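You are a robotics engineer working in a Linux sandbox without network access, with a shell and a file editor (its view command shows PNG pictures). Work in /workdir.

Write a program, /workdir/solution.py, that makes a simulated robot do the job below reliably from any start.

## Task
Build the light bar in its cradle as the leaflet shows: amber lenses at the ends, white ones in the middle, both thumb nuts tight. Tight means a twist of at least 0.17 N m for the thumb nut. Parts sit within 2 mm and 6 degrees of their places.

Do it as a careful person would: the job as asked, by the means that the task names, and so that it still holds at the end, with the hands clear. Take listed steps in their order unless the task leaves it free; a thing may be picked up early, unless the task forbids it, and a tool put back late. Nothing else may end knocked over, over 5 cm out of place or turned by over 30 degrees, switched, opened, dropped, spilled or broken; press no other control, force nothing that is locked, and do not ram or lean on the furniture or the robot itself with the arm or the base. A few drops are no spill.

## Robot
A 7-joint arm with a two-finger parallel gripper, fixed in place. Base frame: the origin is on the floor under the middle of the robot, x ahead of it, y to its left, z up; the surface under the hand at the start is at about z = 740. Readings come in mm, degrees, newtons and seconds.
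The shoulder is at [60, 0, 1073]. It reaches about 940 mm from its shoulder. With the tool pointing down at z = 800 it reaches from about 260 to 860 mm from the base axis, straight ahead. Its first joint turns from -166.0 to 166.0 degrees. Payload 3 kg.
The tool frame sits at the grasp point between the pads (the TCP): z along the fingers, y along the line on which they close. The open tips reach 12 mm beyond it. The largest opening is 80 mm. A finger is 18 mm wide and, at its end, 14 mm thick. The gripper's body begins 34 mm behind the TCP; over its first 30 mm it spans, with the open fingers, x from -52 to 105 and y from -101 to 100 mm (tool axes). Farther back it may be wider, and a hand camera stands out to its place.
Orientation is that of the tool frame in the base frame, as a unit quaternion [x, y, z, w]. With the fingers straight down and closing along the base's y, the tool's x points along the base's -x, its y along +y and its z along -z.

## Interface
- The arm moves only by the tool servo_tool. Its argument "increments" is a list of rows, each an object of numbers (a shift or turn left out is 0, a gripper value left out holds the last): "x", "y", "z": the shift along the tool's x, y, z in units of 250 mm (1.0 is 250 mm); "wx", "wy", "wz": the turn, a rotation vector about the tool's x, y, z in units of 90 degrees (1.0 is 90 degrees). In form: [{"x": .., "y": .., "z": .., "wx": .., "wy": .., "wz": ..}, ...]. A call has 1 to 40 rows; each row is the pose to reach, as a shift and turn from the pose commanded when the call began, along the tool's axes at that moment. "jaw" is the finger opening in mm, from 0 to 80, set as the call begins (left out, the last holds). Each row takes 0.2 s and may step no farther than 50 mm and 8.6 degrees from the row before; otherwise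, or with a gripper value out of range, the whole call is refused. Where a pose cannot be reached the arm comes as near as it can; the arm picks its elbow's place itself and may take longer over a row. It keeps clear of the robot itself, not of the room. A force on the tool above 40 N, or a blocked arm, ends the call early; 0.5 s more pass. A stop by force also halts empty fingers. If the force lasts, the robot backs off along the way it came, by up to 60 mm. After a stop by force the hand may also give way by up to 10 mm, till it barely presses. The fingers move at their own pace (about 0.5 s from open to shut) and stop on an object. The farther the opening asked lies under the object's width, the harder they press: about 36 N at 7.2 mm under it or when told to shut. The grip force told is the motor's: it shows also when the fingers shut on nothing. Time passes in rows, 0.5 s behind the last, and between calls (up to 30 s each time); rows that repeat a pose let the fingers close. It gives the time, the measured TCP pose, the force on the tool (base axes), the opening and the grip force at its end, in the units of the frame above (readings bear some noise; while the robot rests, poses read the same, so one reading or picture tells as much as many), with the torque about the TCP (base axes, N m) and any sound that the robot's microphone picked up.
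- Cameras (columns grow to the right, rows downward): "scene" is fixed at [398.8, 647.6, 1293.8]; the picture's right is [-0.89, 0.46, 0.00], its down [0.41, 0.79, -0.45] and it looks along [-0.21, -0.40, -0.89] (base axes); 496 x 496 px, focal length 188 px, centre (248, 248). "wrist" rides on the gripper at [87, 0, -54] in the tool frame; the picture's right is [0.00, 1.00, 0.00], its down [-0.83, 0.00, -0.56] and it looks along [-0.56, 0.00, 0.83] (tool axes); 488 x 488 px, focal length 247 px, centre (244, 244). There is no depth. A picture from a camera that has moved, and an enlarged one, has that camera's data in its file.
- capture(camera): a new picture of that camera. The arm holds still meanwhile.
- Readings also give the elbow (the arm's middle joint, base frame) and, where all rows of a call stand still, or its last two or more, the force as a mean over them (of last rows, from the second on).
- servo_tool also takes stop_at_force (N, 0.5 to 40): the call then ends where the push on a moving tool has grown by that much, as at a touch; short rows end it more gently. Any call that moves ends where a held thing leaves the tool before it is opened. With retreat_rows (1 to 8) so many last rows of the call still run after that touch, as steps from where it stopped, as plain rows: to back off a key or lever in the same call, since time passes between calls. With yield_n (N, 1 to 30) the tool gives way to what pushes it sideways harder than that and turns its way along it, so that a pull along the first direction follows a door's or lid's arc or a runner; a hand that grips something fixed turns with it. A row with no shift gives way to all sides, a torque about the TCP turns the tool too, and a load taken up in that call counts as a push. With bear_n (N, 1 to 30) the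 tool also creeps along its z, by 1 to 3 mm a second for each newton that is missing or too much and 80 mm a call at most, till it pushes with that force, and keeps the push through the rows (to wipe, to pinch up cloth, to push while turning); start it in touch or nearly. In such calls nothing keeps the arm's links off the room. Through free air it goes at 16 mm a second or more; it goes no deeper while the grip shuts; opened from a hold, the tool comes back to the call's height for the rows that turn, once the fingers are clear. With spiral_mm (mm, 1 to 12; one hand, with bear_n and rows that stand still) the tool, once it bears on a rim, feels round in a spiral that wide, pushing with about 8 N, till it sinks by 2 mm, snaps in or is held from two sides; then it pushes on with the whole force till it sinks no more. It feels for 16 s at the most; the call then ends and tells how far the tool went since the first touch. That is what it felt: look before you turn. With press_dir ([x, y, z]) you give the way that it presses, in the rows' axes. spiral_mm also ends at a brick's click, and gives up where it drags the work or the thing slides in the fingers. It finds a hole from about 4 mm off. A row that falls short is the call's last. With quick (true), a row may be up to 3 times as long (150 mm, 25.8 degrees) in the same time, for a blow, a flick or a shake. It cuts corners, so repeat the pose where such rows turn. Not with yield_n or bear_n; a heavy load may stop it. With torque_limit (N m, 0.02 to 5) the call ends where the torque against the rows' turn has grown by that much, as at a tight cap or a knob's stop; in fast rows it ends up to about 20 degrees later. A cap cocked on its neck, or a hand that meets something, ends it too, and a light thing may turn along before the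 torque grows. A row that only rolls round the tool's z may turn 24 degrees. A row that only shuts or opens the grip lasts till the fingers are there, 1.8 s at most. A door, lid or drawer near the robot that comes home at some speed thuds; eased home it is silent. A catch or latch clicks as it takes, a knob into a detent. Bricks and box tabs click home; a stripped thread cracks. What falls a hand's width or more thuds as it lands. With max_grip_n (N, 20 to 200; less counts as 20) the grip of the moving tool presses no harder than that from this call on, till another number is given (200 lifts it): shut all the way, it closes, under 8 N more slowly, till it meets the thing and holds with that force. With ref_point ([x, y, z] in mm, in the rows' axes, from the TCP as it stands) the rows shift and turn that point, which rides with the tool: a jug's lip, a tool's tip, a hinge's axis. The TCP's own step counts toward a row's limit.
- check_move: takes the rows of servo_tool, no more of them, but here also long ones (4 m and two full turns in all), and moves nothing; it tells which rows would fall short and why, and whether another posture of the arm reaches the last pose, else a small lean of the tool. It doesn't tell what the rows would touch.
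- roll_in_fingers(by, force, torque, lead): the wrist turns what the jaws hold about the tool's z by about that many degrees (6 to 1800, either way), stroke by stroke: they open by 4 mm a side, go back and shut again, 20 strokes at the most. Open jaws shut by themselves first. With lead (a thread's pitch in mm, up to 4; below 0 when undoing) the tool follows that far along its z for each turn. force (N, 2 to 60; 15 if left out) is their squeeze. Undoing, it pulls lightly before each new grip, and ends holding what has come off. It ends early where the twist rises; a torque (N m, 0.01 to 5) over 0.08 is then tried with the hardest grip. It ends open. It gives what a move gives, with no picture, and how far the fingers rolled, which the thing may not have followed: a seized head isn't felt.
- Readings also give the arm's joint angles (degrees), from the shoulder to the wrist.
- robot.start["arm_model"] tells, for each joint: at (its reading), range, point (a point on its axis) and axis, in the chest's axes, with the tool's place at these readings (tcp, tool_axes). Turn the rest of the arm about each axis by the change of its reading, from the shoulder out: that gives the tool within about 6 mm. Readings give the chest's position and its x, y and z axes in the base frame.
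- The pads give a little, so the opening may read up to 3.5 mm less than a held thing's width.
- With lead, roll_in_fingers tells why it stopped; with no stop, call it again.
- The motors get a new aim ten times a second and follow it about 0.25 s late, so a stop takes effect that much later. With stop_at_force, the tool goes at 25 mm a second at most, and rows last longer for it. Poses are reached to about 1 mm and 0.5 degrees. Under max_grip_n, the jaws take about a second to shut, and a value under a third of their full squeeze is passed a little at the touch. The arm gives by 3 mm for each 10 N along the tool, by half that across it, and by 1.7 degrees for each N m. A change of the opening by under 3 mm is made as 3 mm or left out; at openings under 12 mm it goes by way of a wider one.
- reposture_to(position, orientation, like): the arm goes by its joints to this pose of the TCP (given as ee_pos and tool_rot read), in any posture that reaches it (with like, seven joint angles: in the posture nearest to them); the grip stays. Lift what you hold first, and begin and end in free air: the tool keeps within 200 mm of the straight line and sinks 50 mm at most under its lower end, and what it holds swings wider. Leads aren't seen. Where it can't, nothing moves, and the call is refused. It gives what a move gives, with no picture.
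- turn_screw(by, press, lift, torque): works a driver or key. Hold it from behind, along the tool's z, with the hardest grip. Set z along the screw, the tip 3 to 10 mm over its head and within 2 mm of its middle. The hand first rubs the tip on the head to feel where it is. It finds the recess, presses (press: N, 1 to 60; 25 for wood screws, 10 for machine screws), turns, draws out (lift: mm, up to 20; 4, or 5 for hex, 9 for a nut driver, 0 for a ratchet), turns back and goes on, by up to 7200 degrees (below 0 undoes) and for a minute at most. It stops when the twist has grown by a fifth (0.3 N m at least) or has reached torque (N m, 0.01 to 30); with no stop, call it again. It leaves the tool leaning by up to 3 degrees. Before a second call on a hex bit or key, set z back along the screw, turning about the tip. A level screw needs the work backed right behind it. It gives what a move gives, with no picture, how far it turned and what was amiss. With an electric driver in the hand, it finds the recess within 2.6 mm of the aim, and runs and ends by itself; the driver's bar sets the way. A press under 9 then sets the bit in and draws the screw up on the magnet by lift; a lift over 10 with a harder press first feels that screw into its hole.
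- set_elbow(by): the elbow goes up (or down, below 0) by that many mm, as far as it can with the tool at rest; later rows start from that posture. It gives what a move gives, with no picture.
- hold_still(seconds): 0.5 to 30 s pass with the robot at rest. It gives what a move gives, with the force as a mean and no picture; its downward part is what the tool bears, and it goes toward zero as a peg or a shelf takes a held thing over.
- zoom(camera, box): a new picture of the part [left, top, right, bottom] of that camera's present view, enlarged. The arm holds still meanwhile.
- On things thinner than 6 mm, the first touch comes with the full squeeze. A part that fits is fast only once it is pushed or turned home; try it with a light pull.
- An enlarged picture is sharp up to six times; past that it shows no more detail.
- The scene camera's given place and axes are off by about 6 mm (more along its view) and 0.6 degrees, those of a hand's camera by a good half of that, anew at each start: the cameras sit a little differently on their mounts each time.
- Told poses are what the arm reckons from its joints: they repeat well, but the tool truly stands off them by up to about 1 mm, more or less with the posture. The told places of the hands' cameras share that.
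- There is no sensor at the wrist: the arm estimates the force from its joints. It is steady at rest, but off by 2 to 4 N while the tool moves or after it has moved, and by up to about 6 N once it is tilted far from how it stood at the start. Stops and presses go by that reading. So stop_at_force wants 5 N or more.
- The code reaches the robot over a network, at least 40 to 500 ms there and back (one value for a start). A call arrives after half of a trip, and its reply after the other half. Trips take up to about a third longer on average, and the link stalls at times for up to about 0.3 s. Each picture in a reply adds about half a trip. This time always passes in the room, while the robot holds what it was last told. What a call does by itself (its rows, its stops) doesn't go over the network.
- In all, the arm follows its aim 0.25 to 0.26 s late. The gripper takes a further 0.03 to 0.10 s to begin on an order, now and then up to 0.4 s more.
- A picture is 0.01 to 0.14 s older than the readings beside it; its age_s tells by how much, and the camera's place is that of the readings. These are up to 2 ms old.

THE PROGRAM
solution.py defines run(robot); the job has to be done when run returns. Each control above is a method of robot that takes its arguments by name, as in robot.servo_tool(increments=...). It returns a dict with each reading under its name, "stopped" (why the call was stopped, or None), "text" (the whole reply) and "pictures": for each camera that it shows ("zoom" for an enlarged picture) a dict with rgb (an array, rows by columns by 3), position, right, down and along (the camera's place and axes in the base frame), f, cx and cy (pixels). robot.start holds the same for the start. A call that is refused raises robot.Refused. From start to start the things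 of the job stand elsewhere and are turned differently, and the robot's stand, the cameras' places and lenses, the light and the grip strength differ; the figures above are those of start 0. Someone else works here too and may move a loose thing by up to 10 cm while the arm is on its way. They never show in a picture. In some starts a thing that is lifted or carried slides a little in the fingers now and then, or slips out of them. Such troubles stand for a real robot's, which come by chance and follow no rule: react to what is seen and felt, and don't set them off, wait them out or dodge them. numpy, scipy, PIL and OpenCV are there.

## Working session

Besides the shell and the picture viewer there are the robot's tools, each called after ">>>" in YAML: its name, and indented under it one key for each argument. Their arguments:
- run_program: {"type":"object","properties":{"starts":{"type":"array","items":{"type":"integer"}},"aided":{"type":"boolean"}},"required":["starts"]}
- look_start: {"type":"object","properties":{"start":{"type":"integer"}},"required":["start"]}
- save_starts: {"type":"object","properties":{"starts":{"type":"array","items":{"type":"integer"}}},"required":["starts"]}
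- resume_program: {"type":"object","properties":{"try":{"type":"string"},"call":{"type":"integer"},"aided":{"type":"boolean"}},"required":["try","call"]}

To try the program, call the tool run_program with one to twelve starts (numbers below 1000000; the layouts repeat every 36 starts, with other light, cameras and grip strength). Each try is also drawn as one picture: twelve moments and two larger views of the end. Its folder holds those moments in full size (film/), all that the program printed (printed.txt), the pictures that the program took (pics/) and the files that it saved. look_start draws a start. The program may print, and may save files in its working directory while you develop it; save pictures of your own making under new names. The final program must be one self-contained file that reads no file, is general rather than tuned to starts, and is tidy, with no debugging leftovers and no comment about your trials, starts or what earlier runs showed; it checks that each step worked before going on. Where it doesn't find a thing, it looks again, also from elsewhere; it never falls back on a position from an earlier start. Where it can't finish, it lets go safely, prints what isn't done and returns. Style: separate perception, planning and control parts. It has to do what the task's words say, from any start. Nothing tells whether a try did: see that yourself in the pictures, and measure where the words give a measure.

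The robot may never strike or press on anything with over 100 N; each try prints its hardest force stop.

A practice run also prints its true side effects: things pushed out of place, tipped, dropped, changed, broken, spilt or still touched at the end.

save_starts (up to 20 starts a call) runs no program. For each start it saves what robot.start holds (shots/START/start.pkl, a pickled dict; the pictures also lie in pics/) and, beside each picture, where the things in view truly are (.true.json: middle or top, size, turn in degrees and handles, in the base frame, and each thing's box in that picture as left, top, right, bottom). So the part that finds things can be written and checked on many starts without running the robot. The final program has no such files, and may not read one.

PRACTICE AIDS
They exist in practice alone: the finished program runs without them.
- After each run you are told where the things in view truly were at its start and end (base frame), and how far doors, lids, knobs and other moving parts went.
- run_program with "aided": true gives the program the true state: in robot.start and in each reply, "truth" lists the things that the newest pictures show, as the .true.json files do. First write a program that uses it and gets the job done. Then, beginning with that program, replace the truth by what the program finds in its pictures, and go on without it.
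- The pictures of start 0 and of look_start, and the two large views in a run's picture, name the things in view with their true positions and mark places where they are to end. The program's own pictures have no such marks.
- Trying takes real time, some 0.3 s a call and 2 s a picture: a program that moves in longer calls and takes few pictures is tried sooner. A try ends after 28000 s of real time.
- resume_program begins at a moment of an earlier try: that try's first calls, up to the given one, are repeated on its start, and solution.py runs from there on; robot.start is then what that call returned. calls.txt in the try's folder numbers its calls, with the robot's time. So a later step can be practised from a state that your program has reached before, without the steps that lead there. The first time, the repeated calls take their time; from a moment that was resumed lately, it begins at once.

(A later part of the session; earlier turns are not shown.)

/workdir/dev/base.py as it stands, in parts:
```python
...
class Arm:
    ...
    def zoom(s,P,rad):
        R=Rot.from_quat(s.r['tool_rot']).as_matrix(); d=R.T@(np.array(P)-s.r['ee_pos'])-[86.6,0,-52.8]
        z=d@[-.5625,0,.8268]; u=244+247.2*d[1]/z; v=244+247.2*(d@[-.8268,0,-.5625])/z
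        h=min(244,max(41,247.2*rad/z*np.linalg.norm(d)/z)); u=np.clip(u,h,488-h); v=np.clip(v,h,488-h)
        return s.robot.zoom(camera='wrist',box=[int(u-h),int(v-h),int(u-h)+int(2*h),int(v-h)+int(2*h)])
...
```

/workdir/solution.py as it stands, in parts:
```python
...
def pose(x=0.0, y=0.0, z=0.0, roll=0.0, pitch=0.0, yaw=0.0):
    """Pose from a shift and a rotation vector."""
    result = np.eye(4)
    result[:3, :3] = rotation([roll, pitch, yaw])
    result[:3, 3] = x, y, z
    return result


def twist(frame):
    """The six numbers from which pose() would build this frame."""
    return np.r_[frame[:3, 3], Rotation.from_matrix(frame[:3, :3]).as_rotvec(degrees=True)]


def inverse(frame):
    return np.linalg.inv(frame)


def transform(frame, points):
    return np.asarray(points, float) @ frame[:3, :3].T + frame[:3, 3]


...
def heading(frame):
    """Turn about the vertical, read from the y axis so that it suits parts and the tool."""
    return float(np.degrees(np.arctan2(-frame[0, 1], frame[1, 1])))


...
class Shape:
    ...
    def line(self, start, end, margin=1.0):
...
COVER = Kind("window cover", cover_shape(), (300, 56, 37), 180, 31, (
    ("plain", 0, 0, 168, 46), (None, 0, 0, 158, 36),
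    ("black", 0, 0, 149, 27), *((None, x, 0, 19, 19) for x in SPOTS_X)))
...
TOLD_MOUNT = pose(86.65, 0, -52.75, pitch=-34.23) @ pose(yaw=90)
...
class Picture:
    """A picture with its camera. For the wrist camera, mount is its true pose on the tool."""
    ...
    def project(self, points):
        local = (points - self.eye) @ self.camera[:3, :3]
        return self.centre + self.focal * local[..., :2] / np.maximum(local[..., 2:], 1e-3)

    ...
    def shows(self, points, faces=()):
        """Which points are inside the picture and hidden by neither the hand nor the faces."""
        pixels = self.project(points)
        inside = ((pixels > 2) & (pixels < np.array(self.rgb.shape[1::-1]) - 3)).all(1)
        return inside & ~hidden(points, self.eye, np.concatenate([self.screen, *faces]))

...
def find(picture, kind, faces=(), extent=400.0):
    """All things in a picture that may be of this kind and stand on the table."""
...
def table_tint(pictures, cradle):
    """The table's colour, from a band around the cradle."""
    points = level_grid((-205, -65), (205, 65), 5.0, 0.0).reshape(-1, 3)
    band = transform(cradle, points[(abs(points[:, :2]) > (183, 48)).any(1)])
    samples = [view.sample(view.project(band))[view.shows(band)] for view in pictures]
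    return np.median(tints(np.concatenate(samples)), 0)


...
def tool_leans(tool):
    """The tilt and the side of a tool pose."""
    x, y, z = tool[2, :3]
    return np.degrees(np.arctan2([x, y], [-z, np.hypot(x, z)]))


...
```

```bash
cd /workdir && python3 - <<'E'
import glob,os
from PIL import Image, ImageDraw
def sheet(files,out,cols,s=240):
    rows=(len(files)+cols-1)//cols
    im=Image.new('RGB',(cols*s,rows*s))
    for i,f in enumerate(files):
        t=Image.open(f).convert('RGB').resize((s,s)); ImageDraw.Draw(t).text((3,3),f.split('/')[1][-3:]+' '+os.path.basename(f),fill=(255,255,0))
        im.paste(t,((i%cols)*s,(i//cols)*s))
    im.save(out)
fs=[]
for s in (105,116):
    fs+=sorted(glob.glob(f'runs/033_start{s}/pics/*zoom.png'))[-24:][::2]
sheet(fs,'/tmp/chk1.png',6)
fs=sorted(glob.glob('runs/033_start112/pics/*zoom.png'))
print(len(fs))
sheet(fs[-54:-20],'/tmp/chk2.png',7,220)
E
sed -n 255,345p runs/033_start112/calls.txt | cut -c1-160 | paste - - - 
```

```text
134
255 531.8 s zoom	256 537.7 s reposture_to	257 539.0 s servo_tool
258 539.1 s zoom	259 541.9 s servo_tool	260 544.4 s servo_tool
261 545.9 s reposture_to	262 546.9 s servo_tool	263 547.1 s capture
264 547.4 s zoom	265 547.7 s zoom	266 548.0 s zoom
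267 554.3 s reposture_to	268 555.6 s servo_tool	269 555.8 s zoom
270 558.4 s servo_tool	271 560.5 s servo_tool	272 562.3 s reposture_to
273 563.6 s servo_tool	274 563.8 s capture	275 564.1 s zoom
276 564.4 s zoom	277 564.6 s zoom	278 572.4 s servo_tool
279 573.6 s servo_tool	280 573.8 s zoom	281 576.5 s servo_tool
282 578.6 s servo_tool	283 580.8 s reposture_to	284 581.8 s servo_tool
285 582.0 s capture	286 582.3 s zoom	287 582.6 s zoom
288 582.9 s zoom	289 591.7 s reposture_to	290 593.0 s servo_tool
291 593.1 s zoom	292 596.5 s servo_tool	293 598.7 s servo_tool
294 603.5 s reposture_to	295 604.5 s servo_tool	296 604.7 s capture
297 605.0 s zoom	298 605.3 s zoom	299 605.6 s zoom
300 612.2 s reposture_to	301 613.5 s servo_tool	302 613.7 s zoom
303 617.2 s servo_tool	304 618.7 s servo_tool	305 622.2 s servo_tool
306 622.4 s zoom	307 625.8 s servo_tool	308 628.1 s servo_tool
309 631.0 s reposture_to	310 632.3 s servo_tool	311 632.5 s zoom
312 636.3 s servo_tool	313 637.8 s servo_tool	314 643.4 s servo_tool
315 646.7 s servo_tool	316 646.8 s zoom	317 652.2 s servo_tool
318 652.4 s zoom	319 655.1 s servo_tool	320 655.2 s zoom
321 658.6 s reposture_to	322 659.6 s servo_tool	323 659.8 s zoom
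324 665.0 s reposture_to	325 666.1 s servo_tool	326 666.3 s zoom
327 668.9 s servo_tool	328 670.0 s reposture_to	329 671.0 s servo_tool
330 671.2 s zoom	331 676.4 s servo_tool	332 677.9 s servo_tool
333 683.6 s servo_tool	334 684.7 s servo_tool	335 684.9 s zoom
336 691.5 s servo_tool	337 691.7 s zoom	338 694.6 s servo_tool
339 694.8 s zoom	340 699.6 s reposture_to	341 700.9 s servo_tool
342 701.0 s zoom	343 704.5 s servo_tool	344 706.0 s servo_tool
345 711.6 s servo_tool		
```

View /tmp/chk1.png

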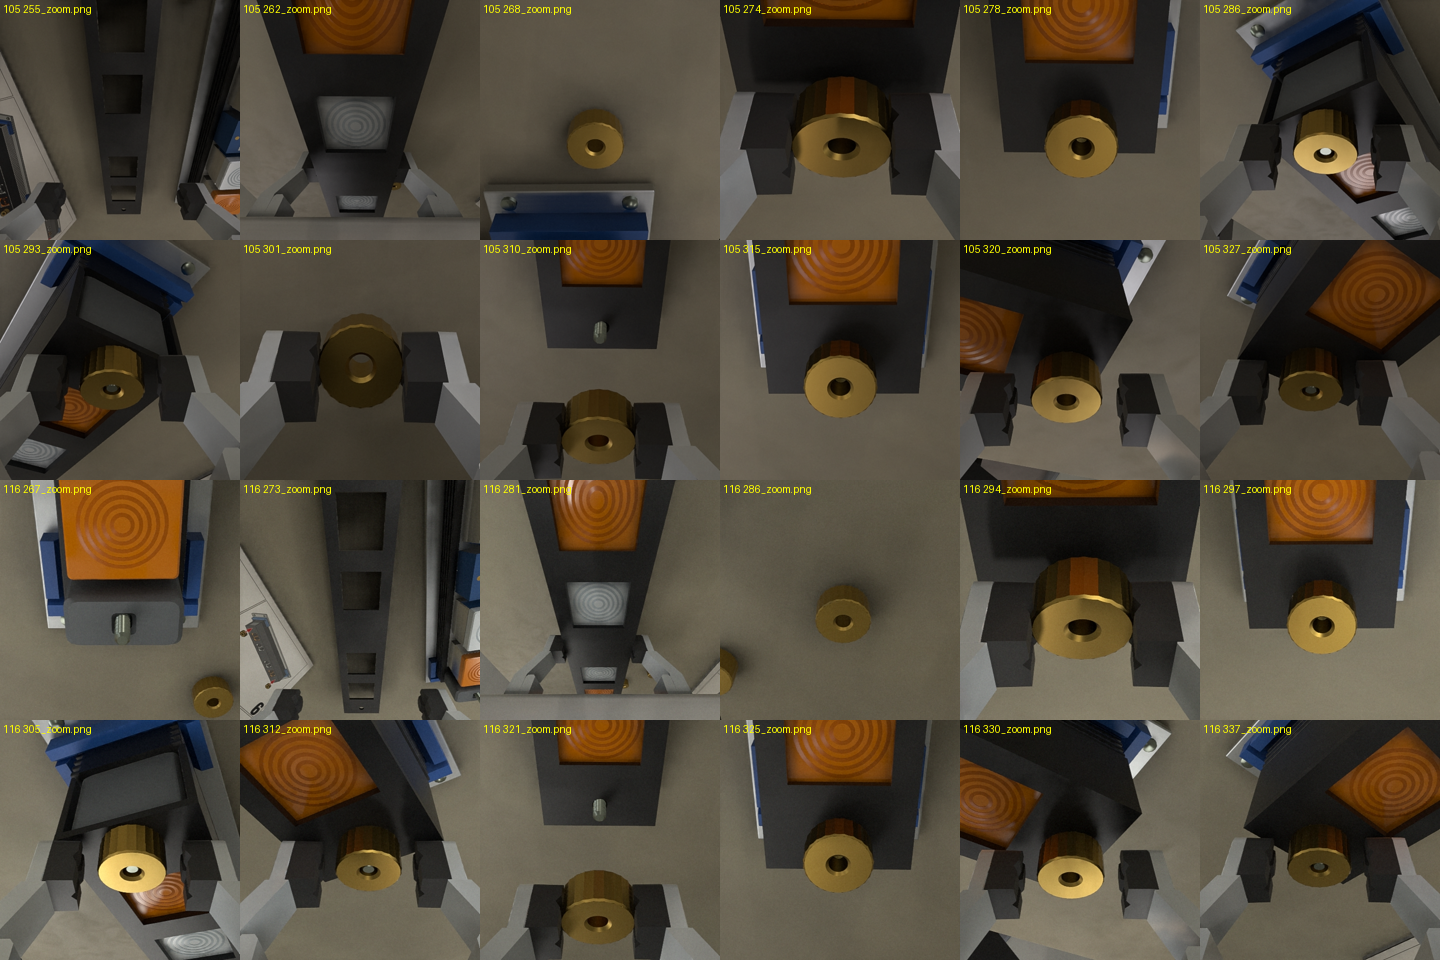

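View /tmp/chk2.png

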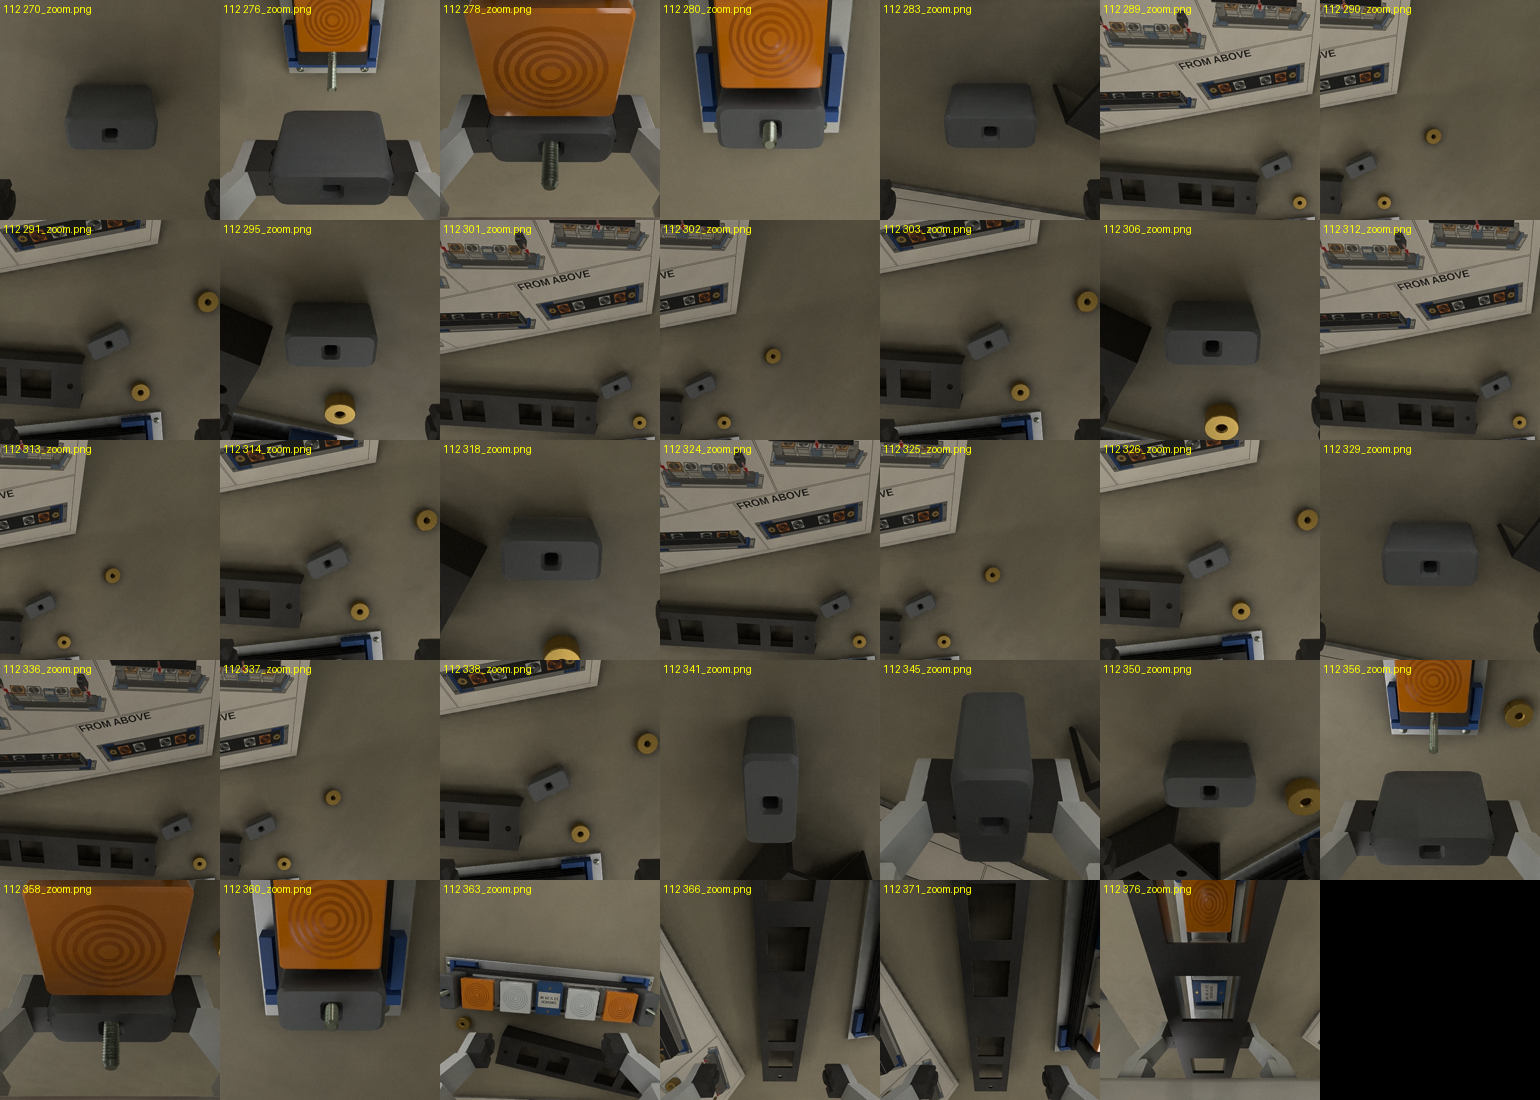

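```bash
cd /workdir && md5sum solution.py runs/033_start112/solution.py && ls runs/033_start112/pics | grep -v json | head -40 | paste - - - - - - - - && cat runs/033_start112/pics/288_wrist.json 2>/dev/null | head -30; ls runs/033_start112/pics | grep wrist.png | paste -s; ls dev
```

```text
3319f138d03d6cfde6a1e912996271a1  solution.py
3319f138d03d6cfde6a1e912996271a1  runs/033_start112/solution.py
000_scene.png	000_wrist.png	003_wrist.png	004_zoom.png	005_zoom.png	007_wrist.png	008_zoom.png	009_zoom.png
012_wrist.png	013_zoom.png	014_zoom.png	016_wrist.png	017_zoom.png	018_zoom.png	023_zoom.png	025_zoom.png
026_zoom.png	031_zoom.png	036_zoom.png	041_zoom.png	046_zoom.png	049_zoom.png	051_zoom.png	055_zoom.png
064_wrist.png	065_zoom.png	066_zoom.png	067_zoom.png	071_zoom.png	076_zoom.png	079_zoom.png	081_zoom.png
085_zoom.png	091_zoom.png	093_zoom.png	096_zoom.png	099_zoom.png	108_wrist.png	109_zoom.png	110_zoom.png
{"position": [600.0, 423.8, 1039.2], "right": [0.6211, -0.7837, -0.0012], "down": [-0.7592, -0.6021, 0.2472], "along": [-0.1944, -0.1526, -0.969], "f": 247.2, "cx": 244.0, "cy": 244.0, "age_s": 0.024}000_wrist.png	003_wrist.png	007_wrist.png	012_wrist.png	016_wrist.png	064_wrist.png	108_wrist.png	288_wrist.png	300_wrist.png	311_wrist.png	323_wrist.png	335_wrist.png
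base.py
cmp.py
drop.py
e1.py
e2.py
e3.py
e4.py
e5.py
e6.py
e7.py
e8.py
ed.py
g1.py
g2.py
g3.py
g4.py
g5.py
geo.py
lay.pkl
lay2.pkl
lib.py
lint.py
m.py
mk.sh
mkstray.py
mont.py
nonut.py
probe.py
pv.py
st.py
stat.py
stray.pkl
survey.py
t1.py
t10.py
t11.py
t12.py
t13.py
t14.py
t15.py
t16.py
t17.py
t18.py
t19.py
t2.py
t20.py
t21.py
t22.py
t23.py
t24.py
t25.py
t26.py
t27.py
t28.py
t29.py
t3.py
t30.py
t31.py
t32.py
t33.py
t34.py
t35.py
t36.py
t4.py
t5.py
t6.py
t7.py
t8.py
t9.py
tail.py
```

```bash
cd /workdir && cat > /tmp/c112.py <<'E'
import sys,json; sys.dont_write_bytecode=True; sys.path.insert(0,'/workdir')
from solution import *
from PIL import Image, ImageDraw
d='runs/033_start112/pics/'
def load(n,tint=None):
    j=json.load(open(d+n+'.json')); j['rgb']=np.array(Image.open(d+n+'.png').convert('RGB'))
    return Picture(j,TOLD_MOUNT,80,tint)
cr=pose(362,362,740,yaw=-45)
tint=table_tint([load(n) for n in('026_zoom','031_zoom','036_zoom')],cr)
true=pose(402,532,740,yaw=124)
for n in '003 007 012 016 064 108 288 300'.split():
    p=load(n+'_wrist',tint)
    print(n,[(np.round(twist(inverse(true)@q.pose)[[0,1,2,5]],1).tolist(),round(q.quality,2)) for q in find(p,COVER) if q.quality>.2])
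for n in '283 295 306 318 329 341 366 371'.split():
    p=load(n+'_zoom',tint); print(n,'tool in true cover frame',np.round((inverse(true)@p.tool)[:3,3],1),round(heading(p.tool)),np.round(tool_leans(p.tool)))
E
python3 /tmp/c112.py
```

```text
003 []
007 [([0.2, -1.0, -4.4, 0.3], np.float64(0.53)), ([-0.8, -0.7, -3.5, 0.4], np.float64(0.51)), ([-140.6, -1.6, -3.7, 0.2], np.float64(0.23)), ([-119.0, 226.9, 0.0, 17.8], np.float64(0.28))]
012 [([1.5, -1.2, -5.7, 0.5], np.float64(0.59)), ([37.3, 0.0, -3.7, 0.5], np.float64(0.34))]
016 []
064 [([-248.5, 344.1, -1.3, 10.9], np.float64(0.2)), ([-137.3, 136.8, 1.8, 10.9], np.float64(0.24))]
108 []
288 [([-25.6, 13.3, -4.7, 0.2], np.float64(0.34)), ([-128.1, 85.7, 2.0, 0.1], np.float64(0.24))]
300 [([-61.6, 13.2, -4.5, 0.2], np.float64(0.33)), ([-128.1, 85.8, 1.9, 0.3], np.float64(0.24))]
283 tool in true cover frame [-204.6  -41.2   81. ] 63 [ 0. -0.]
295 tool in true cover frame [-205.5  -40.3   85.3] -116 [ 0. -0.]
306 tool in true cover frame [-205.5  -39.9   81.6] -116 [10.  0.]
318 tool in true cover frame [-205.7  -38.3   80.4] -116 [20.  0.]
329 tool in true cover frame [-204.7  -41.2   85.1] 64 [10.  0.]
341 tool in true cover frame [-205.4  -40.2   82.1] 153 [-0.  0.]
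366 tool in true cover frame [  1.2   0.3 121.1] 124 [0. 0.]
371 tool in true cover frame [-24.4  13.9 121.8] 124 [0. 0.]
```

```bash
cd /workdir && md5sum solution.py && sed -n 1,10p /tmp/c112.py > /tmp/c2.py && cat >> /tmp/c2.py <<'E'
moved=true@pose(-25.3,13.6)
names=['012_wrist','026_zoom','031_zoom','036_zoom','064_wrist','108_wrist','283_zoom','291_zoom']
S=380; im=Image.new('RGB',(4*S,2*S))
for i,n in enumerate(names):
    p=load(n,tint); k=S/len(p.rgb)
    t=Image.fromarray(np.uint8(np.clip(p.rgb*1.5,0,255))).resize((S,S)); dr=ImageDraw.Draw(t)
    for fr,c in ((true,(255,0,0)),(moved,(0,255,0))):
        for e in transform(fr@pose(z=-4),COVER.shape.edges):
            if p.shows(e).all(): dr.line([tuple(q) for q in (p.project(e)+.5)*k],fill=c)
    dr.text((3,3),n,fill=(255,255,0)); im.paste(t,((i%4)*S,(i//4)*S))
im.save('/tmp/chk3.png')
E
python3 /tmp/c2.py
```

```text
3319f138d03d6cfde6a1e912996271a1  solution.py
```

View /tmp/chk3.png

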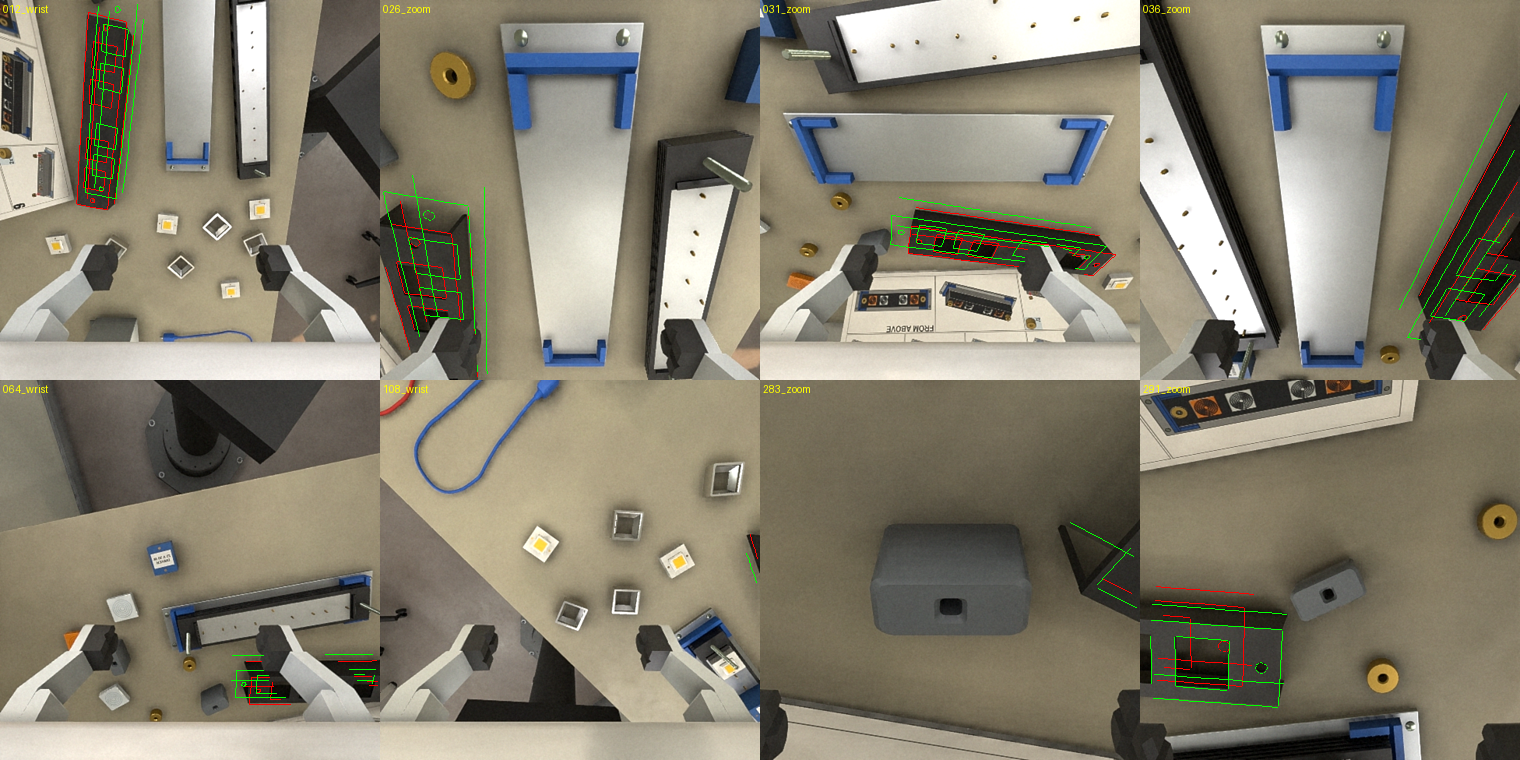

